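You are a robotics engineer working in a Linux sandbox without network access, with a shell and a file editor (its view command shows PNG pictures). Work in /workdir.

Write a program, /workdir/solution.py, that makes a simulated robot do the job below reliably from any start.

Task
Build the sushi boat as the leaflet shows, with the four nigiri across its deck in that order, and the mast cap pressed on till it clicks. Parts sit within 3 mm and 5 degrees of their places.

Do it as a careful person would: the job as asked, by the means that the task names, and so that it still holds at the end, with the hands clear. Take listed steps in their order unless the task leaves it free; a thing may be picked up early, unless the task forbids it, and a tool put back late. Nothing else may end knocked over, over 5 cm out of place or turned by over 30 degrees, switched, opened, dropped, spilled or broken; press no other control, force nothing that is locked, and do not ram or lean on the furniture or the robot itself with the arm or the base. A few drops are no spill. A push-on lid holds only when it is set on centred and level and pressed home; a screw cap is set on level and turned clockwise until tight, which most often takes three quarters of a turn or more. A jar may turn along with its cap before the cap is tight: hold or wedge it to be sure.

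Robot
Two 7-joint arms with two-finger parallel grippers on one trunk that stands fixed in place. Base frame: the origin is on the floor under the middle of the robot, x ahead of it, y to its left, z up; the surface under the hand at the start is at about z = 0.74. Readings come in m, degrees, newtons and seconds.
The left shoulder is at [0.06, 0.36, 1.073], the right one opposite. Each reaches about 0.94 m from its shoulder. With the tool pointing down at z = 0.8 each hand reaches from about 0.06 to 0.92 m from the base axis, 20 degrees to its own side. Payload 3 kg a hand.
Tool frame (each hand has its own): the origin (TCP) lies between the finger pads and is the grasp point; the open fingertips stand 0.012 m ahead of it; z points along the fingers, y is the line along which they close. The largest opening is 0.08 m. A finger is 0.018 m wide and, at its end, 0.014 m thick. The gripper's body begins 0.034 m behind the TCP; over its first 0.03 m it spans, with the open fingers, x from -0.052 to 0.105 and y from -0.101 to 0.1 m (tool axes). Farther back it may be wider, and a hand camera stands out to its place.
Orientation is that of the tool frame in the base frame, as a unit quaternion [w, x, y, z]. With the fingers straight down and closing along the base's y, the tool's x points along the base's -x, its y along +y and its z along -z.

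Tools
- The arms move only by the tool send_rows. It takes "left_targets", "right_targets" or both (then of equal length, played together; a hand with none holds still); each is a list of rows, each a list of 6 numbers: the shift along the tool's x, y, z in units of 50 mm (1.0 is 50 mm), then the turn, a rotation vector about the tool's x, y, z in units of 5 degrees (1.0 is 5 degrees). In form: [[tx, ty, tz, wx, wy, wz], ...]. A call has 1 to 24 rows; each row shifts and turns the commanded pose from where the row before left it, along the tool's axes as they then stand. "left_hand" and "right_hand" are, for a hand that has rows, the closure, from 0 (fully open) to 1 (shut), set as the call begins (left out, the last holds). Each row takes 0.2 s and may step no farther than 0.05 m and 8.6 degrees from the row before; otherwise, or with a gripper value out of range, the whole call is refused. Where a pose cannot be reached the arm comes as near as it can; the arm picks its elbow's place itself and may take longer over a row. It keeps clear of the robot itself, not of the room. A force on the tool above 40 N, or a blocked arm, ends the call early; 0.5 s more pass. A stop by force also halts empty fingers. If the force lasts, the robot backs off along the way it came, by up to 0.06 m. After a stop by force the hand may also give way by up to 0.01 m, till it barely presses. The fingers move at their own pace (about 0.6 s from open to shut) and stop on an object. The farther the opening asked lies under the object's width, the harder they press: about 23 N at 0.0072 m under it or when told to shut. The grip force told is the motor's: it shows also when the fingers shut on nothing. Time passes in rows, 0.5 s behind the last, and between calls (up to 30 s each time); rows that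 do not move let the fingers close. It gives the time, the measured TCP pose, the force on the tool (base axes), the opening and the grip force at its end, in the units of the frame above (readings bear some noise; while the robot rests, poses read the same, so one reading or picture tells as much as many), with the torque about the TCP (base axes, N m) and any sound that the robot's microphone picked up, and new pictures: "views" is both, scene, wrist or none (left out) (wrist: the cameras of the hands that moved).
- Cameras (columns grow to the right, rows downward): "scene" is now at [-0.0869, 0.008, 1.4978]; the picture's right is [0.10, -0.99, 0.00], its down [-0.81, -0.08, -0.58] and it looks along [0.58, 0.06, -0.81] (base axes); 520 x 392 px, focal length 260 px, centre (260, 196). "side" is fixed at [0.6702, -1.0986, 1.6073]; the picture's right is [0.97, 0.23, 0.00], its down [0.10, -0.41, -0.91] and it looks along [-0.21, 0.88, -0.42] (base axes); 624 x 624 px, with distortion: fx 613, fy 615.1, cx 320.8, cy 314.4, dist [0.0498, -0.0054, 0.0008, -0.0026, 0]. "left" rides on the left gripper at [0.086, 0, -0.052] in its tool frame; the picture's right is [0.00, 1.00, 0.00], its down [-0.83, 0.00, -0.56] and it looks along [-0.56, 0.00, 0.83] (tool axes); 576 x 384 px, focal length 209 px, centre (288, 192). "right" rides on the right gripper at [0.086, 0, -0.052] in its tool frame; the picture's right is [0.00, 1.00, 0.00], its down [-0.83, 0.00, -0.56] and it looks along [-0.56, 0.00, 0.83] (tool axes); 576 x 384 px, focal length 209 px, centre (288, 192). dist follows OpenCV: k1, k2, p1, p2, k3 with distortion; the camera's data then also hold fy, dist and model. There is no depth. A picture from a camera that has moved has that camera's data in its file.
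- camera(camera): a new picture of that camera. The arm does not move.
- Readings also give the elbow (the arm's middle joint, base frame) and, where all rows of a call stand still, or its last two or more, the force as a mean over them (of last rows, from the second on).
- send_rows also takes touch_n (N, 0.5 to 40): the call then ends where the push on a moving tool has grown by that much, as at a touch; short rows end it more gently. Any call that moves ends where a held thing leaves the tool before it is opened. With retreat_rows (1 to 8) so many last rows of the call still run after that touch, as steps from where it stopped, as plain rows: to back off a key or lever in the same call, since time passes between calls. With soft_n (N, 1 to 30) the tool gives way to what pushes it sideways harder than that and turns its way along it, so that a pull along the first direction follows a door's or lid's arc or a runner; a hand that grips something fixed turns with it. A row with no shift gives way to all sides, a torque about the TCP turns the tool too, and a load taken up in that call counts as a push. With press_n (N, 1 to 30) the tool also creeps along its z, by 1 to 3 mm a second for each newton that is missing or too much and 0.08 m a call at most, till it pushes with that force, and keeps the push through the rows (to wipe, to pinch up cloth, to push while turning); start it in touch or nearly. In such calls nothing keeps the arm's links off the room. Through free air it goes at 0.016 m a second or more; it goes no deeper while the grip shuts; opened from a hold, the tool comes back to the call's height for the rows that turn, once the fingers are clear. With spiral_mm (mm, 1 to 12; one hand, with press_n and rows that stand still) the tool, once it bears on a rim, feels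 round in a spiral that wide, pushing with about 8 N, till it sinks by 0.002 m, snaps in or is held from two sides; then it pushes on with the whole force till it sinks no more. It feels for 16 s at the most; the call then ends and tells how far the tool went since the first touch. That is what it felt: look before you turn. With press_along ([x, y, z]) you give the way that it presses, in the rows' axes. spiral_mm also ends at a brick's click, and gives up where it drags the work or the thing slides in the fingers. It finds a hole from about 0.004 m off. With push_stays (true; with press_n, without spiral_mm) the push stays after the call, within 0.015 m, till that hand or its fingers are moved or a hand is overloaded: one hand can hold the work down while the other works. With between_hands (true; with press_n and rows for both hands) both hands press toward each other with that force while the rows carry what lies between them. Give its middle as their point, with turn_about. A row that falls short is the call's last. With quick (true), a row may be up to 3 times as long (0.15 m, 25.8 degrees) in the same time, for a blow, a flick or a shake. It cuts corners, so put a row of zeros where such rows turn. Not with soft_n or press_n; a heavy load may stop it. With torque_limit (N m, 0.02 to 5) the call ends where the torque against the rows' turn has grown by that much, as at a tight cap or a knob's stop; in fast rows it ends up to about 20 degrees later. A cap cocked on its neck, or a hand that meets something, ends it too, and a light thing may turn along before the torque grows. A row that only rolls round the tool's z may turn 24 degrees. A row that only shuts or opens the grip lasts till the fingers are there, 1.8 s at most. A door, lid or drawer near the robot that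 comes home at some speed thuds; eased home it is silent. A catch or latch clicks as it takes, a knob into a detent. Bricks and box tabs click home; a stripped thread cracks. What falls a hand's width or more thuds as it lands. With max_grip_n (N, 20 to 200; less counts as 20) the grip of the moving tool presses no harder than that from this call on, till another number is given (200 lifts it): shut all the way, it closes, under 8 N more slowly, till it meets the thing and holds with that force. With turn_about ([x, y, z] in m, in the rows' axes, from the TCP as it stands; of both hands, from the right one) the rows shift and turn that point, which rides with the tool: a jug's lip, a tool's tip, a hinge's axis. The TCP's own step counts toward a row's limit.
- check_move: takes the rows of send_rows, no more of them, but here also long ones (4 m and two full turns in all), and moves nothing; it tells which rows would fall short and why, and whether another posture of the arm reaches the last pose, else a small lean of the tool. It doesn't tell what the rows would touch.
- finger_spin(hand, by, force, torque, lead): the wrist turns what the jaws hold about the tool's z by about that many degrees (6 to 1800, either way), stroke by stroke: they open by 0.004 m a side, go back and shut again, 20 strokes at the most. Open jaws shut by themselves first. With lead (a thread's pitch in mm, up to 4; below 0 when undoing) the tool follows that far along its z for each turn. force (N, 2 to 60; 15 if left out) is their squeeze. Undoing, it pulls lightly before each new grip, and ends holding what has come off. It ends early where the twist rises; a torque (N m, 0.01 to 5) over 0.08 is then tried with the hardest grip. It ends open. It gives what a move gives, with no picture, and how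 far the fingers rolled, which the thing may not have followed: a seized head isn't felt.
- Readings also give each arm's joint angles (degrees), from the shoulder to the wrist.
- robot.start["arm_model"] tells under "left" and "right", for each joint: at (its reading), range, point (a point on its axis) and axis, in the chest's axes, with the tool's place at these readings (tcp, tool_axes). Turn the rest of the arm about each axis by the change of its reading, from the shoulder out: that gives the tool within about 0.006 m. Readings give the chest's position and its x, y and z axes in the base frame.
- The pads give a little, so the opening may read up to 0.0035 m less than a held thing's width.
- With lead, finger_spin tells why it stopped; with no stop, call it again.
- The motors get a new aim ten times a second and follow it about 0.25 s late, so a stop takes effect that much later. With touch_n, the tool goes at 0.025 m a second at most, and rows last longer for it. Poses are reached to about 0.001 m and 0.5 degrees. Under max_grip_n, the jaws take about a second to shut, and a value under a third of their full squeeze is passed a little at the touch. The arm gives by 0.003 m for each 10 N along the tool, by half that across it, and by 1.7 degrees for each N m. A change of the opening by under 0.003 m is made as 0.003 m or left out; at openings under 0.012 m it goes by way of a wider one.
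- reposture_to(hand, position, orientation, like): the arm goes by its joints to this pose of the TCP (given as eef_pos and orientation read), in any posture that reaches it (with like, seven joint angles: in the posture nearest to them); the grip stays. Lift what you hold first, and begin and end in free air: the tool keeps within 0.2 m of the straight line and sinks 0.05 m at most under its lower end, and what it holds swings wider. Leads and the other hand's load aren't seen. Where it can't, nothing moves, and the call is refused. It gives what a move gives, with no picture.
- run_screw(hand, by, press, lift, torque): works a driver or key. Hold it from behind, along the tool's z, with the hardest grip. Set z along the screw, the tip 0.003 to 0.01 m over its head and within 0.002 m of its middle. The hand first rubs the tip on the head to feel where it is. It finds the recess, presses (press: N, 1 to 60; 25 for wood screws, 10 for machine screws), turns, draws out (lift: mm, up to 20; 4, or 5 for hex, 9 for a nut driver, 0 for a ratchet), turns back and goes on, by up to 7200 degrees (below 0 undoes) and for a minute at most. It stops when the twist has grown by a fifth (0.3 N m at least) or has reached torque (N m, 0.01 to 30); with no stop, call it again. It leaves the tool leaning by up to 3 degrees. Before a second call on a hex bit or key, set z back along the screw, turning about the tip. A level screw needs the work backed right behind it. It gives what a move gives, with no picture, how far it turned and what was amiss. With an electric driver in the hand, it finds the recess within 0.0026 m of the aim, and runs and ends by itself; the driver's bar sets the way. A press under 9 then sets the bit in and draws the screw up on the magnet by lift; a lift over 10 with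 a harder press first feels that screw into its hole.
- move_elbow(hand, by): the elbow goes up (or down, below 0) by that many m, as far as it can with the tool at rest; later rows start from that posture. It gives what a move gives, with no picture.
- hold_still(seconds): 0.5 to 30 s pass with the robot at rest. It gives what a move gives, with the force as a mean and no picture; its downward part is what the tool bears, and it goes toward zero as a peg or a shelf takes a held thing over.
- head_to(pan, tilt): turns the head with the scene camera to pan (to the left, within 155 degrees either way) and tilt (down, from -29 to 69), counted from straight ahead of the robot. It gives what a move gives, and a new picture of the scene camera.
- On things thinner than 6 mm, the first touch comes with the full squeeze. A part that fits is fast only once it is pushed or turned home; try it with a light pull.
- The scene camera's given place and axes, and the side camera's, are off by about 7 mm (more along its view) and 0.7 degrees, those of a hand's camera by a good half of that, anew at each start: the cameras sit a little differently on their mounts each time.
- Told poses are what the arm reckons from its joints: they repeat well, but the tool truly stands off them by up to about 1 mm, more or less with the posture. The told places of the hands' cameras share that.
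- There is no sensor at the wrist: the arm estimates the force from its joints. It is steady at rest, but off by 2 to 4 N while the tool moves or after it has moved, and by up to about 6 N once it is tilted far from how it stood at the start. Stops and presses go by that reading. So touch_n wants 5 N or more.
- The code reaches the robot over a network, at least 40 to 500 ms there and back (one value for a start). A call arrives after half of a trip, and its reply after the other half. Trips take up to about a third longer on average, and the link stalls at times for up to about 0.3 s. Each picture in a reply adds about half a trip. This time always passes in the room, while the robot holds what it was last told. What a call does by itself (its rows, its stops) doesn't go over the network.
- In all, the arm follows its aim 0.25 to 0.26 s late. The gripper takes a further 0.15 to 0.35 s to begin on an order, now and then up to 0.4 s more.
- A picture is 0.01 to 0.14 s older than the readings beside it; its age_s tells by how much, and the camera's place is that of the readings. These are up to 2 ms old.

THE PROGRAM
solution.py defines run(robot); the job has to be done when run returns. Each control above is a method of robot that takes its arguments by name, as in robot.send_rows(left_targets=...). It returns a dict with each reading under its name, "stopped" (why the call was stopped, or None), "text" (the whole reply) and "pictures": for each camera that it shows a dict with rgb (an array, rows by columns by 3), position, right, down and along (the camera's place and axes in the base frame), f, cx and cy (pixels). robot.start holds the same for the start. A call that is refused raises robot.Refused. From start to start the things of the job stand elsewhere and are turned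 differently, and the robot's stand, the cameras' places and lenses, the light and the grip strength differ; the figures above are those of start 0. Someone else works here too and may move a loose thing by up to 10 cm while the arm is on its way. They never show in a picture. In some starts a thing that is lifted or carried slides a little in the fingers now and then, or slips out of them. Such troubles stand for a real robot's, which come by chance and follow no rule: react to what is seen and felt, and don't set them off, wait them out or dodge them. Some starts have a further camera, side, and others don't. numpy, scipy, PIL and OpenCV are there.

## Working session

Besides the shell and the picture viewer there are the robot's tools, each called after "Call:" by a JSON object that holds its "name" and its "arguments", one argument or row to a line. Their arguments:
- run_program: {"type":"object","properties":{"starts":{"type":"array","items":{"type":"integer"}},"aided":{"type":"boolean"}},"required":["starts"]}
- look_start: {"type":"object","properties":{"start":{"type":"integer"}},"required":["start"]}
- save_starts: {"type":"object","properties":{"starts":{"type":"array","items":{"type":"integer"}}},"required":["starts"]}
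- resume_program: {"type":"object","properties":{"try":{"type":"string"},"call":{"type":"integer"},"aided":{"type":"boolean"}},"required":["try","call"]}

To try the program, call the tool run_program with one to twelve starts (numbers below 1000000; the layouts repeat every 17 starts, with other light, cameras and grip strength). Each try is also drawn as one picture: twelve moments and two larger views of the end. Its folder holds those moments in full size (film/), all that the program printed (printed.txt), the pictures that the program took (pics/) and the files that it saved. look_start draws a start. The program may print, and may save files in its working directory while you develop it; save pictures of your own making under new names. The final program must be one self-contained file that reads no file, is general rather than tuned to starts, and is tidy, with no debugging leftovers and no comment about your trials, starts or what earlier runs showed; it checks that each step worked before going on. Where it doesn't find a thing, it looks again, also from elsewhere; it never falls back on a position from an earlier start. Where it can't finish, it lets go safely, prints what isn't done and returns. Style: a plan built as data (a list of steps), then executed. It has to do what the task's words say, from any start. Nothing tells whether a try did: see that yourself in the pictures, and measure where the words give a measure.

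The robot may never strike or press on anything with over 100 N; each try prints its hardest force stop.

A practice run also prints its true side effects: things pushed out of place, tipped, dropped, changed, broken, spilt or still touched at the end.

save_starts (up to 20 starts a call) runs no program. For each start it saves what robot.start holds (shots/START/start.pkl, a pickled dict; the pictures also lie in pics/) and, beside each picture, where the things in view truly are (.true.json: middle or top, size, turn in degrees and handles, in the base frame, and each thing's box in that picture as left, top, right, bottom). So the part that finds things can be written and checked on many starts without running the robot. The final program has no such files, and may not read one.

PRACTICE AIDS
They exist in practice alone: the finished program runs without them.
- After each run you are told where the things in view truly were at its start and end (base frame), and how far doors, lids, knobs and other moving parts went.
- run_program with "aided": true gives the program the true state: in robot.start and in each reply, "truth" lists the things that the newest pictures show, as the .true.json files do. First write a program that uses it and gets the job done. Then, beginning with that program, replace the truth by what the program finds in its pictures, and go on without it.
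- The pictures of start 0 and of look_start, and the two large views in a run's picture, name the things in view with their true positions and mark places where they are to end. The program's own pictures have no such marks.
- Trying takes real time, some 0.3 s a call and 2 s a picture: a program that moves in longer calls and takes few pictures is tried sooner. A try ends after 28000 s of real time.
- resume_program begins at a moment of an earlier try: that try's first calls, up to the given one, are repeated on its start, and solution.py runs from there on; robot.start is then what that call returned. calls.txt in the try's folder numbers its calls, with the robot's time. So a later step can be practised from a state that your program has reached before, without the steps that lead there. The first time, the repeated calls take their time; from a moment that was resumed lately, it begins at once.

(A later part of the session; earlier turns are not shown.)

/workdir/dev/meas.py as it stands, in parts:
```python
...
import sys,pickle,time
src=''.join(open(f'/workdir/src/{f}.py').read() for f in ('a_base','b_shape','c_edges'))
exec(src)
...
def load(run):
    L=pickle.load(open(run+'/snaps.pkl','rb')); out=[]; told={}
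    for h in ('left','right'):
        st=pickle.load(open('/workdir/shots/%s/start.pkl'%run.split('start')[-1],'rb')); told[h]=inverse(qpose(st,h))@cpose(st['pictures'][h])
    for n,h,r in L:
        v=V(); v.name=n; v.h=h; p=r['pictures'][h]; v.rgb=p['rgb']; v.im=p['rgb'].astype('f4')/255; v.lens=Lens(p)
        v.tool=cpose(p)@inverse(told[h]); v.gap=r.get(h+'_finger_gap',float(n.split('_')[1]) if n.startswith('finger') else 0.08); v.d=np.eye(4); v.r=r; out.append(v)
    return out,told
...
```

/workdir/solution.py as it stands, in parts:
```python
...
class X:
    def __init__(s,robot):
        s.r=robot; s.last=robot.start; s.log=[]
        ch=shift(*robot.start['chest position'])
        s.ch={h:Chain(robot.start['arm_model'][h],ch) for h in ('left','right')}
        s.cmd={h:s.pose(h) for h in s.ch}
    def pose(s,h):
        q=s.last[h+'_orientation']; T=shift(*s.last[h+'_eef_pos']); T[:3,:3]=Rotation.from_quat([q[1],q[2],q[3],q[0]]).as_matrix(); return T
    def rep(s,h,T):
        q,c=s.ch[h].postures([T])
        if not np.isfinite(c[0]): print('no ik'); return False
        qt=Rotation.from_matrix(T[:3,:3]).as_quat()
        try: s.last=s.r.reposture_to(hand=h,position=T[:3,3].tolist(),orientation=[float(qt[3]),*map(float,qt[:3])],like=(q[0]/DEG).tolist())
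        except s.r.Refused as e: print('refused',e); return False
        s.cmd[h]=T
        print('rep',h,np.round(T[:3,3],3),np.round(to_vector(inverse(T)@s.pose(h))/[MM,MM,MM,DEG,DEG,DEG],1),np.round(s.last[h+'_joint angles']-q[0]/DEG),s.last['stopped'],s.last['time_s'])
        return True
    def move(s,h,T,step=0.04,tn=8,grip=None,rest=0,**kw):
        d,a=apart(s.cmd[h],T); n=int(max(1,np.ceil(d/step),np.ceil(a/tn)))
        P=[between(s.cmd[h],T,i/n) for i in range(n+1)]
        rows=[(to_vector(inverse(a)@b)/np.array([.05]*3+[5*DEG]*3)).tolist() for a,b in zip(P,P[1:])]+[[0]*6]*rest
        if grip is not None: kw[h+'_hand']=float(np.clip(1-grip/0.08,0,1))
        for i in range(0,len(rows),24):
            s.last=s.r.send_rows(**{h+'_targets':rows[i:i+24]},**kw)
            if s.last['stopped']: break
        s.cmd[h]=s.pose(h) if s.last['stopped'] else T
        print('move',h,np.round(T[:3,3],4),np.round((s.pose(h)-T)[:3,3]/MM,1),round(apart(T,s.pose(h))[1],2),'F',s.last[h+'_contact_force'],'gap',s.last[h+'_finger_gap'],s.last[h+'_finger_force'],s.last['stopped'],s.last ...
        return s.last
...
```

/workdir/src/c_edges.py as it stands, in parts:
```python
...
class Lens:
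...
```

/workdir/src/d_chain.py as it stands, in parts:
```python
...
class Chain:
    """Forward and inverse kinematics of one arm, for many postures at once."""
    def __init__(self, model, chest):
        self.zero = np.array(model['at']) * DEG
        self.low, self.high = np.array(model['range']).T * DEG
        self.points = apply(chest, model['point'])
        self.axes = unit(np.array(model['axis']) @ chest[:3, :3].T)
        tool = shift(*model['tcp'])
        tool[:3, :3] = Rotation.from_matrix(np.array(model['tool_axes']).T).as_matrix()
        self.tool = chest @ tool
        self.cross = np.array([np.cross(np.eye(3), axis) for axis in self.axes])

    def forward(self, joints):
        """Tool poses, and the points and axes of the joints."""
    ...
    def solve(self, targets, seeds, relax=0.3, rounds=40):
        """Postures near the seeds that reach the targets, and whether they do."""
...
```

View /workdir/v/a.png

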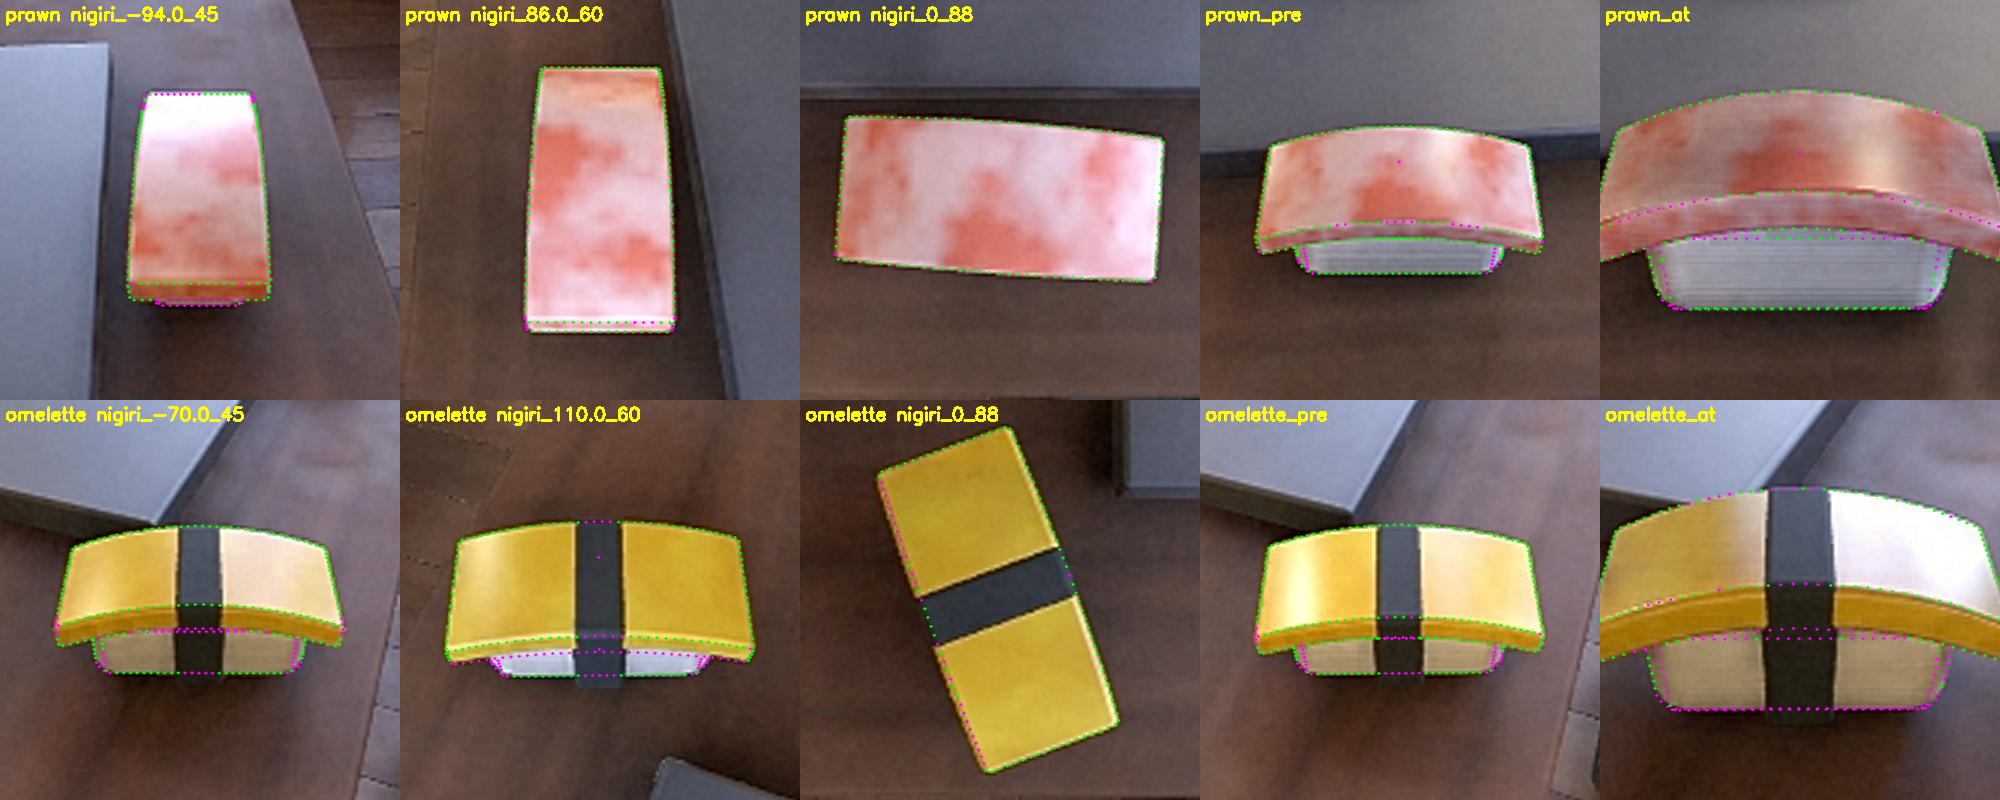

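```bash
cd /workdir; cp -r src dev/src_old; sed -i "s#/workdir/src/{f}.py#/workdir/dev/src_old/{f}.py#" dev/meas.py
cat > src/a_base.py <<'E'
"""Builds the sushi boat with two arms, guided by the cameras on the hands.

Each part is a small solid model. Colour proposes where a part may lie, and fitting the model's edges
to the pictures gives its pose. Grips and paths are chosen by trying them against all the models.
"""
import itertools
from dataclasses import dataclass, field
from functools import cached_property, lru_cache

import cv2
import numpy as np
from scipy.spatial import ConvexHull, cKDTree
from scipy.spatial.transform import Rotation

MM = 0.001
DEG = np.pi / 180
TABLE = 0.74
UP = np.array([0.0, 0.0, 1.0])


class Setback(Exception):
    """A step cannot go on as planned."""


# ---------------------------------------------------------------- poses (4 x 4 matrices)

def shift(x=0.0, y=0.0, z=0.0):
    pose = np.eye(4)
    pose[:3, 3] = x, y, z
    return pose


def turn(axis, degrees):
    pose = np.eye(4)
    pose[:3, :3] = Rotation.from_euler(axis, degrees, degrees=True).as_matrix()
    return pose


def from_axes(position, axes):
    pose = shift(*position)
    pose[:3, :3] = Rotation.from_matrix(np.array(axes).T).as_matrix()
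    return pose


def from_vector(vector):
    """The pose given by a shift and a rotation vector."""
    pose = shift(*vector[:3])
    pose[:3, :3] = Rotation.from_rotvec(vector[3:]).as_matrix()
    return pose


def to_vector(pose):
    return np.r_[pose[:3, 3], Rotation.from_matrix(pose[:3, :3]).as_rotvec()]


def inverse(pose):
    result = np.eye(4)
    result[:3, :3] = pose[:3, :3].T
    result[:3, 3] = -pose[:3, :3].T @ pose[:3, 3]
    return result


def apply(pose, points):
    return np.asarray(points) @ pose[:3, :3].T + pose[:3, 3]


def apart(first, second):
    """Distance (m) and angle (degrees) between two poses."""
    vector = to_vector(inverse(first) @ second)
    return np.linalg.norm(vector[:3]), np.linalg.norm(vector[3:]) / DEG


def line(start, end, stride, swing):
    """Poses from start to end, both included, in steps of at most stride (m) and swing (degrees)."""
    distance, angle = apart(start, end)
    count = int(np.ceil(max(distance / stride, angle / swing, 1)))
    vector = to_vector(inverse(start) @ end)
    return [start @ from_vector(vector * k / count) for k in range(count + 1)]


def raised(pose, height):
    return shift(z=height) @ pose


def tilt_of(pose):
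    return np.arccos(np.clip(pose[2, 2], -1, 1)) / DEG


def unit(vectors):
    vectors = np.asarray(vectors, float)
    return vectors / np.maximum(np.linalg.norm(vectors, axis=-1, keepdims=True), 1e-12)


POINT_DOWN = turn('y', 180)
E
cat > src/b_shape.py <<'E'


# ---------------------------------------------------------------- shapes (unions of convex solids, sizes in mm)

class Solid:
    """A convex solid. A smooth one shows only its outline, one that isn't drawn shows no edges at all."""

    def __init__(self, corners, colour=None, smooth=False, drawn=True):
        self.corners = np.array(corners, float) * MM
        self.colour, self.smooth, self.drawn = colour, smooth, drawn
        self.hull = ConvexHull(self.corners)
        first = np.unique(np.round(self.hull.equations * [1, 1, 1, 100], 4), axis=0, return_index=True)[1]
        self.planes = self.hull.equations[first]
        self.middle = (self.corners.min(axis=0) + self.corners.max(axis=0)) / 2
        self.radius = np.linalg.norm(self.corners - self.middle, axis=1).max()

    def edges(self):
        """The ends of each edge and the normals of the faces on its two sides."""
        normals = self.hull.equations[:, :3]
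        for face, neighbours in enumerate(self.hull.neighbors):
            for k, other in enumerate(neighbours):
                if self.drawn and other > face and normals[face] @ normals[other] < 0.9995:
                    yield *self.corners[np.delete(self.hull.simplices[face], k)], normals[face], normals[other]

    def surface(self, spacing):
        """Points all over the faces, each followed by its normal."""
        rows = []
        for triangle, plane in zip(self.corners[self.hull.simplices], self.hull.equations):
            count = int(np.linalg.norm(triangle - np.roll(triangle, 1, axis=0), axis=1).max() / spacing * 1.5) + 1
            i, j = np.nonzero(np.add.outer(np.arange(count + 1), np.arange(count + 1)) <= count)
            points = np.c_[i, j, count - i - j] / count @ triangle
            rows.append(np.c_[points, np.tile(plane[:3], (len(points), 1))])
        rows = np.vstack(rows)
        return rows[np.unique(np.round(rows * np.repeat([1 / spacing, 1], 3)), axis=0, return_index=True)[1]]

    def hides(self, points, eye):
        """Which of the lines from the points to the eye pass through the solid."""
        hidden = np.zeros(len(points), bool)
        near = passes_near(points, eye, self.middle, self.radius)
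        if near.any():
            start = points[near] @ self.planes[:, :3].T + self.planes[:, 3] + 0.05 * MM
            end = self.planes[:, :3] @ eye + self.planes[:, 3]
            crossing = start / np.where(np.abs(start - end) < 1e-12, 1e-12, start - end)
            enter = np.where(start > end, crossing, 0).max(axis=1, initial=0)
            leave = np.where(start <= end, crossing, 1).min(axis=1, initial=1)
            hidden[near] = (enter < leave) & ~((start > 0) & (end > 0)).any(axis=1)
        return hidden


def passes_near(points, eye, middle, radius):
    offset = middle - eye
    return offset @ offset - (unit(points - eye) @ offset) ** 2 < radius ** 2


def ring(half_x, half_y, z, x=0.0, y=0.0):
    return [(x + i * half_x, y + j * half_y, z) for i, j in ((1, 1), (-1, 1), (-1, -1), (1, -1))]


def block(half_x, half_y, bottom, top, x=0.0, y=0.0):
    return ring(half_x, half_y, bottom, x, y) + ring(half_x, half_y, top, x, y)


def prism(outline, *heights):
    return [(x, y, z) for x, y in outline for z in heights]


def lathe(profile, x=0.0, y=0.0):
    angles = np.arange(16) * np.pi / 8
    return [(x + r * np.cos(a), y + r * np.sin(a), z) for r, z in profile for a in angles]


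def mirrored(half):
    return half + [(x, -y) for x, y in half[::-1]]


def loop(points):
    return list(zip(points, points[1:] + points[:1]))


class Edges:
    """Points along the edges of a shape, with their directions."""

    def __init__(self, shape):
        edges = [(*edge, solid.smooth) for solid in shape.solids for edge in solid.edges()]
        edges += [(np.array(start) * MM, np.array(end) * MM, UP, UP, False) for start, end in shape.lines]
        rows = []
        for number, (start, end, left, right, smooth) in enumerate(edges):
            count = max(1, int(np.linalg.norm(end - start) / (shape.spacing / 2)))
            for fraction in (np.arange(count) + 0.5) / count:
                rows.append([*(start + fraction * (end - start)), *unit(end - start), *left, *right,
                             smooth and left @ right > 0.6, left is right, number])
        rows = np.array(rows)
        rows = rows[(rows[:, 13] > 0) | self.exposed(shape, rows[:, :3], rows[:, 3:6], rows[:, 6:9])]
        self.points, self.tangents, self.left, self.right = (rows[:, k:k + 3] for k in (0, 3, 6, 9))
        self.rounded, self.painted, self.numbers = rows[:, 12] > 0, rows[:, 13] > 0, rows[:, 14]

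    @staticmethod
    def exposed(shape, points, tangents, normals):
        """False where an edge of one solid is buried in another or flush with it."""
        angles = (np.arange(48)[:, None] + 0.5) * np.pi / 24
        circle = normals[:, None] * np.cos(angles) + np.cross(tangents, normals)[:, None] * np.sin(angles)
        filled = (shape.depth(points[:, None] + 0.2 * MM * circle) < 1e-9).sum(axis=1)
        return (filled != 24) & (filled < 44)

    def facing(self, eye):
        """Which of the points can show as an edge from the eye."""
        rays = eye - self.points
        left, right = (self.left * rays).sum(axis=1) > 0, (self.right * rays).sum(axis=1) > 0
        return np.where(self.rounded, left != right, left | right | self.painted)


class Skin:
    """Points on the surface of a shape, with their normals and colours."""

    def __init__(self, shape):
        parts = [solid.surface(shape.spacing) for solid in shape.solids]
        rows = np.vstack(parts)
        colours = np.repeat([solid.colour or '' for solid in shape.solids], [len(part) for part in parts])
        outside = shape.depth(rows[:, :3] + 0.3 * MM * rows[:, 3:]) > 0
        self.points, self.normals, self.colours = rows[outside, :3], rows[outside, 3:], colours[outside]


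class Shape:
    def __init__(self, solids, lines=(), spacing=3.0):
        self.solids, self.lines, self.spacing = solids, lines, spacing * MM
        self.corners = np.vstack([solid.corners for solid in solids])
        self.low, self.high = self.corners.min(axis=0), self.corners.max(axis=0)
        self.middle = (self.low + self.high) / 2
        self.radius = np.linalg.norm(self.corners - self.middle, axis=1).max()
        self.planes = np.vstack([solid.planes for solid in solids])
        self.starts = np.cumsum([0] + [len(solid.planes) for solid in solids[:-1]])

    @cached_property
    def edges(self):
        return Edges(self)

    @cached_property
    def skin(self):
        return Skin(self)

    def depth(self, points):
        """How far points are outside the shape (a lower bound), negative inside."""
        heights = points @ self.planes[:, :3].T + self.planes[:, 3]
        return np.maximum.reduceat(heights, self.starts, axis=-1).min(axis=-1)

    def hides(self, points, eye):
        hidden = np.zeros(len(points), bool)
        near = passes_near(points, eye, self.middle, self.radius)
        if near.any():
            hidden[near] = np.any([solid.hides(points[near], eye) for solid in self.solids], axis=0)
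        return hidden

    def lowest(self, pose):
        return apply(pose, self.corners)[:, 2].min()

    def clearance(self, pose, obstacles, limit=0.03):
        """The distance, up to the limit, from the shape at this pose to the table and to a cloud of points."""
        local = apply(inverse(pose), obstacles)
        near = local[((local > self.low - limit) & (local < self.high + limit)).all(axis=1)]
        return min(self.depth(near).min() if len(near) else limit, self.lowest(pose) - TABLE, limit)
E
cat > src/e_parts.py <<'E'


# ---------------------------------------------------------------- the models

HULL_TOP = 52
SOCKET, PEG, PIN_X, PIN_Y = 160, -148, 75, 61.6


def hull_shape():
    """The origin is the middle of the recess, level with the top; x points to the bow."""
    side = [(-180, 50), (-140, 64.2), (-90, 73.2), (0, 76.3), (90, 73.2), (150, 58.3), (210, 34.4), (260, 5.3)]
    flank = [(-105, 48), (-105, 70.5), *side[2:5], (105, 69.5), (105, 48)]
    slabs = [mirrored(side[:2] + flank[1:2]), mirrored(flank[5:6] + side[5:]), flank, [(x, -y) for x, y in flank]]
    solids = [Solid(prism(slab, -12, 0), 'pine', drawn=False) for slab in slabs]
    solids += [Solid(prism(mirrored(side), -HULL_TOP, -12), drawn=False),
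               Solid(block(10, 10, 0, 8, PEG) + ring(8, 8, 10, PEG), 'pine'),
               Solid(block(16, 16, 0, 14, SOCKET), 'walnut'),
               Solid([(x, y, z) for x, z in ((216, 0), (247, 0), (272, 28), (258, 35)) for y in (-6, 6)], drawn=False)]
    solids += [Solid(lathe([(2.9, 0), (2.9, 8.8), (1.9, 10)], x, y), smooth=True)
               for x in (-PIN_X, PIN_X) for y in (-PIN_Y, PIN_Y)]
    lines = (loop(prism(mirrored(side), 0)) + loop(ring(105, 48, 0)) + loop(ring(105, 48, -12))
             + loop(ring(6.2, 6.2, 14, SOCKET)))
    return Shape(solids, lines, spacing=5)


def deck_shape():
    solids = [Solid(block(104.3, 47.2, 0, 12), 'green', drawn=False)]
    solids += [Solid(block(3.9, 35, 12, 28, x), 'walnut') for x in (-100.3, 100.3)]
    return Shape(solids, loop(ring(104.3, 47.2, 12)), spacing=4)


def railing_shape():
    return Shape([Solid(block(87, 6, 17, 25), 'red'), Solid(block(83.8, 6, 0, 17), 'red')], spacing=4)


def cabin_shape():
    return Shape([Solid(block(22, 22, 0, 38), 'pine'), Solid(block(8, 8, 38, 44) + ring(6, 6, 46), 'pine')])


def roof_shape():
    return Shape([Solid(block(27, 27, 0, 10) + ring(4, 4, 26), 'blue'),
                  Solid(lathe([(3.2, 26), (3.2, 28), (0.5, 33)]), 'brass', smooth=True)])


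def nigiri_shape(colour):
    """An arch of topping along y on a rounded block of rice."""
    top = [(29.8 * u, 25.5 - 6.3 * u * u) for u in np.linspace(-1, 1, 7)]
    under = [(29.8 * u, 19.2 - 5.7 * u * u) for u in np.linspace(-1, 1, 7)]
    solids = [Solid([(x, y, z) for x in (-13.2, 13.2) for y, z in top[k:k + 2] + under[k:k + 2]], colour, drawn=False)
              for k in range(6)]
    solids.append(Solid(ring(8.5, 21, 0) + block(11, 21, 2.5, 20) + block(8.5, 23.4, 2.5, 20), 'white', smooth=True))
    lines = [edge for x in (-13.2, 13.2) for edge in loop([(x, y, z) for y, z in top + under[::-1]])]
    lines += [((-13.2, y, z), (13.2, y, z)) for y, z in (top[0], top[-1], under[0], under[-1])]
    return Shape(solids, lines)


def mast_shape():
    return Shape([Solid(ring(4, 4, 0) + block(6, 6, 2.5, 75), 'walnut'), Solid(block(8.9, 8.9, 75, 80), 'walnut'),
                  Solid(block(4, 4, 80, 167) + ring(3, 3, 171), 'walnut'),
                  Solid(lathe([(3.05, 171), (3.05, 179.7), (1.75, 181)]), 'brass', smooth=True)])


def sail_shape():
    solids = [Solid(block(46, 7, z, z + 8.3), 'walnut') for z in (0, 77.7)]
    solids += [Solid(block(42, 1.2, 8.3, 77.7, y=y), 'white') for y in (-5.6, 5.6)]
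    return Shape(solids, loop(ring(4.4, 4.4, 86)))


def cap_shape():
    knob = [(7.5, 11), (9.2, 14), (9.4, 17), (8.2, 20), (5.1, 23.5), (0.5, 27)]
    return Shape([Solid(lathe([(8, 0), (8, 11)]), 'brass', smooth=True), Solid(lathe(knob), 'brass', smooth=True)],
                 spacing=2)


def stand_shape():
    return Shape([Solid(block(50, 60, 0, 26), 'oak'), Solid(block(4, 4, 26, 50, -7, 44), drawn=False)], spacing=5)


def slate_shape():
    return Shape([Solid(block(115, 45, 0, 12), 'slate')], spacing=5)


def leaflet_shape():
    """A board that leans back along y, with its prop behind it."""
    corners = [(x, y, z) for x in (-210, 210) for y, z in ((-96.5, 0), (96.5, 0), (96.5, 265))]
    face = [(-210, -96.5, 0), (210, -96.5, 0), (210, 96.5, 265), (-210, 96.5, 265)]
    return Shape([Solid(corners, 'white', drawn=False)], loop(face), spacing=10)


@lru_cache(maxsize=None)
def hand_shape(opening, margin):
    """The gripper in its tool frame, grown by the margin except at the pads and the fingertips."""
    solids = [Solid(block(32 + margin, 101 + margin, -100, margin - 34)),
              Solid(block(10 + margin, 22 + margin, -80, margin - 36, x=-42)),
              Solid(block(37 + margin, 25 + margin, -85, margin - 34, x=68)),
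              Solid(block(44 + margin, 44 + margin, -190, -100))]
    sections = [[(9, 0, 13.2, 12.3), (9, 0, 14.7, -7)], [(10, 6, 14.7, -7), (11, 6, 22.6, -19), (11, 3, 26, -34)]]
    for side, section in itertools.product((-1, 1), sections):
        solids.append(Solid([(i * (half + margin / 2), side * (opening / 2 + y), z)
                             for half, inner, outer, z in section for i in (-1, 1)
                             for y in (inner, outer + margin / 2)]))
    return Shape(solids)
E
python3 - <<'E'
s=open('/workdir/src/d_chain.py').read()
s=s.replace("""        tool = shift(*model['tcp'])
        tool[:3, :3] = Rotation.from_matrix(np.array(model['tool_axes']).T).as_matrix()
        self.tool = chest @ tool
""","""        self.tool = chest @ from_axes(model['tcp'], model['tool_axes'])
""")
open('/workdir/src/d_chain.py','w').write(s)
E
cat > /tmp/t.py <<'E'
import time
exec(''.join(open(f'/workdir/src/{f}.py').read() for f in ('a_base','b_shape','e_parts')))
for f in (hull_shape,deck_shape,railing_shape,cabin_shape,roof_shape,lambda:nigiri_shape('tuna'),mast_shape,sail_shape,cap_shape,stand_shape,slate_shape,leaflet_shape):
    t=time.time(); s=f(); print(f.__name__,len(s.edges.points),len(s.skin.points),len(s.planes),round(time.time()-t,2))
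t=time.time(); h=hand_shape(40,3); print(time.time()-t,len(h.planes))
E
python3 /tmp/t.py
```

```text
hull_shape 1572 7972 212 0.47
deck_shape 670 3724 18 0.04
railing_shape 444 1487 12 0.04
cabin_shape 464 1394 16 0.02
roof_shape 540 1319 44 0.02
<lambda> 476 1160 54 0.03
mast_shape 824 1140 60 0.04
sail_shape 1444 3985 24 0.06
cap_shape 768 718 100 0.04
stand_shape 392 1654 12 0.02
slate_shape 528 2182 6 0.02
leaflet_shape 298 4442 5 0.02
0.001577138900756836 58
```

```bash
cd /workdir; cat > src/j_arm.py <<'E'


# ---------------------------------------------------------------- moving an arm

ROW_UNITS = np.repeat([0.05, 5 * DEG], 3)
FULLY_OPEN = 0.08


def camera_pose(picture):
    return from_axes(picture['position'], [picture['right'], picture['down'], picture['along']])


@dataclass
class Load:
    """A thing in a hand, and its pose in the tool's frame."""
    thing: 'Thing'
    pose: np.ndarray


class Arm:
    def __init__(self, robot, side):
        self.robot, self.side, self.reading = robot, side, robot.start
        start = robot.start
        self.chain = Chain(start['arm_model'][side], from_axes(start['chest position'], start['chest axes']))
        picture = start['pictures'][side]
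        self.camera = Camera(Lens(picture), inverse(self.pose) @ camera_pose(picture))
        self.aim, self.load = self.pose, None

    def read(self, name):
        return self.reading[f'{self.side}_{name}']

    @property
    def pose(self):
        pose = shift(*self.read('eef_pos'))
        pose[:3, :3] = Rotation.from_quat(np.roll(self.read('orientation'), -1)).as_matrix()
        return pose

    @property
    def joints(self):
        return np.array(self.read('joint angles')) * DEG

    @property
    def opening(self):
        return self.read('finger_gap')

    def take_picture(self):
        picture = self.robot.camera(camera=self.side)['pictures'][self.side]
        return View(self.camera, picture['rgb'], camera_pose(picture) @ inverse(self.camera.nominal), self.opening)

    def send(self, rows, **options):
        """Plays the rows and tells why they were stopped, if they were."""
        for first in range(0, len(rows), 24):
            self.reading = self.robot.send_rows(**{f'{self.side}_targets': rows[first:first + 24]}, **options)
            if self.reading['stopped']:
                break
        return self.reading['stopped']

    def move(self, goal, stride=0.03, touch=None, rest=2):
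        """Goes in a straight line. Tells whether it got there: with touch (N) it ends at a touch instead."""
        poses = line(self.aim, goal, stride, 6)
        rows = [(to_vector(inverse(a) @ b) / ROW_UNITS).tolist() for a, b in zip(poses, poses[1:])]
        stopped = self.send(rows + [[0.0] * 6] * rest, **({'touch_n': touch} if touch else {}))
        if stopped and 'as much as was asked' in stopped:
            fine = line(self.aim, goal, 0.2 * MM, 6)
            self.aim = min(fine, key=lambda pose: np.linalg.norm((pose - self.pose)[:3, 3]))
            return False
        self.aim = self.pose if stopped else goal
        if stopped:
            raise Setback(stopped)
        return True

    def settle(self, goal):
        """Goes to a pose in free air, and takes out what friction in the joints leaves of the way."""
        self.move(goal)
        for _ in range(3):
            distance, angle = apart(self.pose, goal)
            if distance > 5 * MM or angle > 3:
                self.aim = self.pose
                raise Setback('the arm fell short')
            if distance < 0.3 * MM and angle < 0.17:
                break
            self.move(self.aim @ inverse(self.pose) @ goal, rest=1)

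    def set_fingers(self, opening):
        closure = float(np.clip(1 - opening / FULLY_OPEN, 0, 1))
        if self.send([[0.0] * 6] * 4, **{f'{self.side}_hand': closure}):
            self.aim = self.pose

    def press(self, force, rows=10):
        """Pushes along the fingers with this force (N) and tells what was heard."""
        start = self.aim
        self.send([[0.0] * 6] * rows, press_n=force)
        sunk = (inverse(start) @ self.pose)[2, 3] + 0.55 * MM * abs(self.read('contact_force')[2])
        self.aim = start @ shift(z=sunk)
        return str(self.reading.get('heard', ''))

    def clearance(self, pose, obstacles, opening=None, margin=3):
        hand = hand_shape(round((self.opening if opening is None else opening) / MM), margin)
        return hand.clearance(pose, obstacles)

    def links_clear(self, joints, obstacles):
        """Whether the forearm and the wrist keep off the table and the obstacles in all these postures."""
        points = self.chain.forward(joints)[1]
        elbow, wrist, flange = points[:, 3], points[:, 4], points[:, 6]
        centres = np.vstack([(elbow + wrist) / 2, (elbow + 3 * wrist) / 4, wrist, flange])
        high = obstacles[obstacles[:, 2] > centres[:, 2].min() - 0.1][::3]
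        return centres[:, 2].min() > TABLE + 0.1 and not (cKDTree(centres).query(high)[0] < 0.09).any()

    def passes(self, poses, obstacles, margin):
        """Whether the hand and its load keep the margin from the obstacles at all these poses."""
        return all(self.clearance(pose, obstacles) > margin and
                   (not self.load or self.load.thing.shape.clearance(pose @ self.load.pose, obstacles) > margin)
                   for pose in poses)

    def legs(self, start, end, depth=3):
        """Postures to pass on the way between two, so that the tool stays near the straight line."""
        path = np.linspace(start, end, 13)
        tools = self.chain.forward(path)[0]
        straight = np.linspace(tools[0, :3, 3], tools[-1, :3, 3], 13)
        stray = tools[:, :3, 3] - straight
        if depth and (stray[:, 2].min() < -0.015 or np.abs(stray).max() > 0.08):
            middle, reached = self.chain.solve((shift(*-stray[6]) @ tools[6])[None], path[6:7], relax=0, rounds=15)
            if reached[0]:
                return self.legs(start, middle[0], depth - 1) + self.legs(middle[0], end, depth - 1)
        return [end]

    def routes(self, goal, obstacles):
        """Free ways to the goal, the lowest first: each is a pose to rise to and the postures to swing through."""
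        posture, strain = self.chain.postures([goal])
        lowest = min(self.aim[2, 3], goal[2, 3])
        for level in np.arange(lowest, max(lowest, 1.15) + 0.01, 0.025) if np.isfinite(strain[0]) else []:
            risen, over = (raised(pose, max(0, level - pose[2, 3])) for pose in (self.aim, goal))
            if not self.passes([risen, over], obstacles, 0.015):
                continue
            ends, reached = self.chain.solve(np.array([risen, over]), [self.joints, posture[0]], relax=0, rounds=15)
            if not reached.all():
                continue
            postures = self.legs(*ends)
            path = np.vstack([np.linspace(a, b, 2 + int(np.abs(b - a).max() / (2.5 * DEG)))
                              for a, b in zip([ends[0]] + postures, postures)])
            upright = line(self.aim, risen, 0.01, 6)[1:] + line(goal, over, 0.01, 6)
            if (self.passes(self.chain.forward(path)[0], obstacles, 0.015) and self.links_clear(path, obstacles)
                    and self.passes(upright, obstacles, 0)):
                yield risen, postures

    def swing(self, posture):
        pose = self.chain.forward(posture)[0][0]
        orientation = np.roll(Rotation.from_matrix(pose[:3, :3]).as_quat(), 1)
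        self.reading = self.robot.reposture_to(hand=self.side, position=pose[:3, 3].tolist(),
                                               orientation=orientation.tolist(), like=(posture / DEG).tolist())
        self.aim = self.pose if self.reading['stopped'] else pose
        if self.reading['stopped']:
            raise Setback(self.reading['stopped'])

    def travel(self, goal, obstacles):
        """Rises as far as it must, swings over to the goal and comes down to it."""
        for _ in range(3):
            risen, postures = next(self.routes(goal, obstacles), (None, None))
            if postures is None:
                break
            if risen[2, 3] > self.aim[2, 3] + MM:
                self.move(risen, rest=0)
            try:
                for posture in postures:
                    self.swing(posture)
            except self.robot.Refused:
                self.move(raised(self.aim, 0.04), rest=0)
                continue
            return self.move(goal)
        raise Setback('found no free way')
E
cat > src/f_view.py <<'E'


# ---------------------------------------------------------------- pictures

class Camera:
    """A hand's camera: where it is said to sit on the tool, and where it has been found to sit."""

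    def __init__(self, lens, nominal):
        self.lens, self.nominal, self.mount = lens, nominal, nominal

    def viewpoint(self, target, distance, bearing, elevation):
        """The tool's pose that makes the camera look at the target from this direction (degrees)."""
        tool = turn('z', bearing) @ turn('y', elevation - 56) @ POINT_DOWN
        camera = tool @ self.mount
        return shift(*(target - distance * camera[:3, 2] - camera[:3, 3])) @ tool


class View:
    def __init__(self, camera, rgb, tool, opening):
        self.camera, self.lens, self.rgb, self.tool, self.opening = camera, camera.lens, rgb, tool, opening
E
cat > dev/e8.py <<'E'
import pickle
SURVEY = [(0.48, 0.33, 0), (0.53, 0.42, -90), (0.62, 0.33, 180), (0.56, 0.02, 180), (0.55, 0.02, 0), (0.53, 0.25, 90)]
def run(robot):
    arms={s:Arm(robot,s) for s in ('left','right')}; log=[]; truth={}
    none=np.zeros((0,3))
    park=lambda a,k:a.travel(shift(0.38,0.5*k,1.08)@POINT_DOWN,none)
    park(arms['right'],-1)
    for s,k in (('left',1),('right',-1)):
        a=arms[s]
        for x,y,b in SURVEY:
            try: a.travel(a.camera.viewpoint(np.array([x,k*y,TABLE]),0.36,k*b,70),none)
            except Setback as e: print('setback',s,x,y,b,e); continue
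            r=robot.camera(camera=s); p=r['pictures'][s]
            log.append((s,p,a.opening))
            for t in r['truth']: truth[t['name'],tuple(t['centre'])]=t
            print(s,np.round(a.pose[:3,3],3),np.round(apart(a.pose,a.aim),4),np.round(a.joints/DEG),a.reading['time_s'])
        park(a,k)
    pickle.dump(dict(log=log,truth=list(truth.values()),start=robot.start),open('survey.pkl','wb'))
E
cat src/a_base.py src/b_shape.py src/c_edges.py src/d_chain.py src/e_parts.py src/f_view.py src/j_arm.py dev/e8.py > solution.py
```

```text
(no output)
```

Call:
{"name": "run_program", "arguments": {
  "starts": [4],
  "aided": true
}}

```text
start 4: the program ran to its end; ended at 74 s after 42 calls; force stops 0; side effects: none; picture: runs/011_start4/film.png
truly, at the start (base frame, m): boat hull middle [0.636, 0.089, 0.782], turned -93.0 degrees; bamboo deck middle [0.434, 0.07, 0.754], turned -83.0 degrees; boat cabin middle [0.557, 0.577, 0.763], turned -139.0 degrees; cabin roof middle [0.601, 0.37, 0.756], turned -103.0 degrees; boat railing middle [0.5, -0.167, 0.752], turned 100.0 degrees; boat railing middle [0.44, -0.234, 0.752], turned 96.0 degrees; boat mast middle [0.575, -0.285, 0.834], turned -90.0 degrees; boat sail middle [0.66, -0.247, 0.809], turned -90.0 degrees; tuna nigiri middle [0.677, 0.496, 0.753], turned -172.0 degrees; omelette nigiri middle [0.706, 0.379, 0.753], turned 63.0 degrees; prawn nigiri middle [0.465, 0.206, 0.753], turned -100.0 degrees; mackerel nigiri middle [0.458, 0.335, 0.765], turned -6.0 degrees; mast cap middle [0.459, -0.407, 0.749], turned -180.0 degrees; sushi slate middle [0.462, 0.351, 0.746], turned -85.0 degrees
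truly, at the end (base frame, m): boat hull middle [0.636, 0.089, 0.782], turned -93.0 degrees; bamboo deck middle [0.434, 0.07, 0.754], turned -83.0 degrees; boat cabin middle [0.557, 0.577, 0.763], turned -139.0 degrees; cabin roof middle [0.601, 0.37, 0.756], turned -103.0 degrees; boat railing middle [0.5, -0.167, 0.752], turned 100.0 degrees; boat railing middle [0.44, -0.234, 0.752], turned 96.0 degrees; boat mast middle [0.575, -0.285, 0.834], turned -90.0 degrees; boat sail middle [0.66, -0.247, 0.809], turned -90.0 degrees; tuna nigiri middle [0.677, 0.496, 0.753], turned -172.0 degrees; omelette nigiri middle [0.706, 0.379, 0.753], turned 63.0 degrees; prawn nigiri middle [0.465, 0.206, 0.753], turned -100.0 degrees; mackerel nigiri middle [0.458, 0.335, 0.765], turned -6.0 degrees; mast cap middle [0.459, -0.407, 0.749], turned -180.0 degrees; sushi slate middle [0.462, 0.351, 0.746], turned -85.0 degrees
left [0.426 0.331 1.006] [0.0003 0.0085] [  5. -19.  -0. 146.   1.  66.   4.] 6.1
left [0.53  0.475 1.006] [0.0003 0.2514] [ -7.  -7.  -3. 138. -19.  48. -88.] 11.2
left [0.674 0.33  1.006] [1.000e-04 1.555e-01] [  -2.   10.    5.  121.   -3.   36. -175.] 16.1
left [0.614 0.019 1.006] [0.0005 0.2471] [  33.   16.   -0.  111.  -11.   42. -140.] 21.5
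left [0.495 0.021 1.007] [0.0005 0.2769] [ 38.  11.  -2. 112.   9.  68.  31.] 28.4
left [0.53  0.196 1.006] [0.0005 0.0839] [ 16.  -5.   0. 136.  19.  47.  93.] 32.8
right [ 0.426 -0.329  1.007] [2.000e-04 3.699e-01] [  5. -18.  -0. 146.   1.  66.   4.] 41.8
right [ 0.529 -0.474  1.007] [0.0005 0.138 ] [ -8.  -7.  -2. 138. -19.  48. -88.] 46.9
right [ 0.674 -0.331  1.007] [2.000e-04 2.521e-01] [  -2.    9.    5.  121.   -3.   36. -175.] 51.9
right [ 0.614 -0.021  1.007] [2.000e-04 2.769e-01] [  33.   16.   -0.  111.  -11.   42. -140.] 57.2
right [ 0.497 -0.019  1.007] [0.0006 0.2769] [ 36.  11.  -1. 112.   9.  69.  31.] 64.1
right [ 0.531 -0.196  1.007] [1.000e-04 2.632e-01] [ 16.  -5.   0. 136.  19.  47.  93.] 68.5
```

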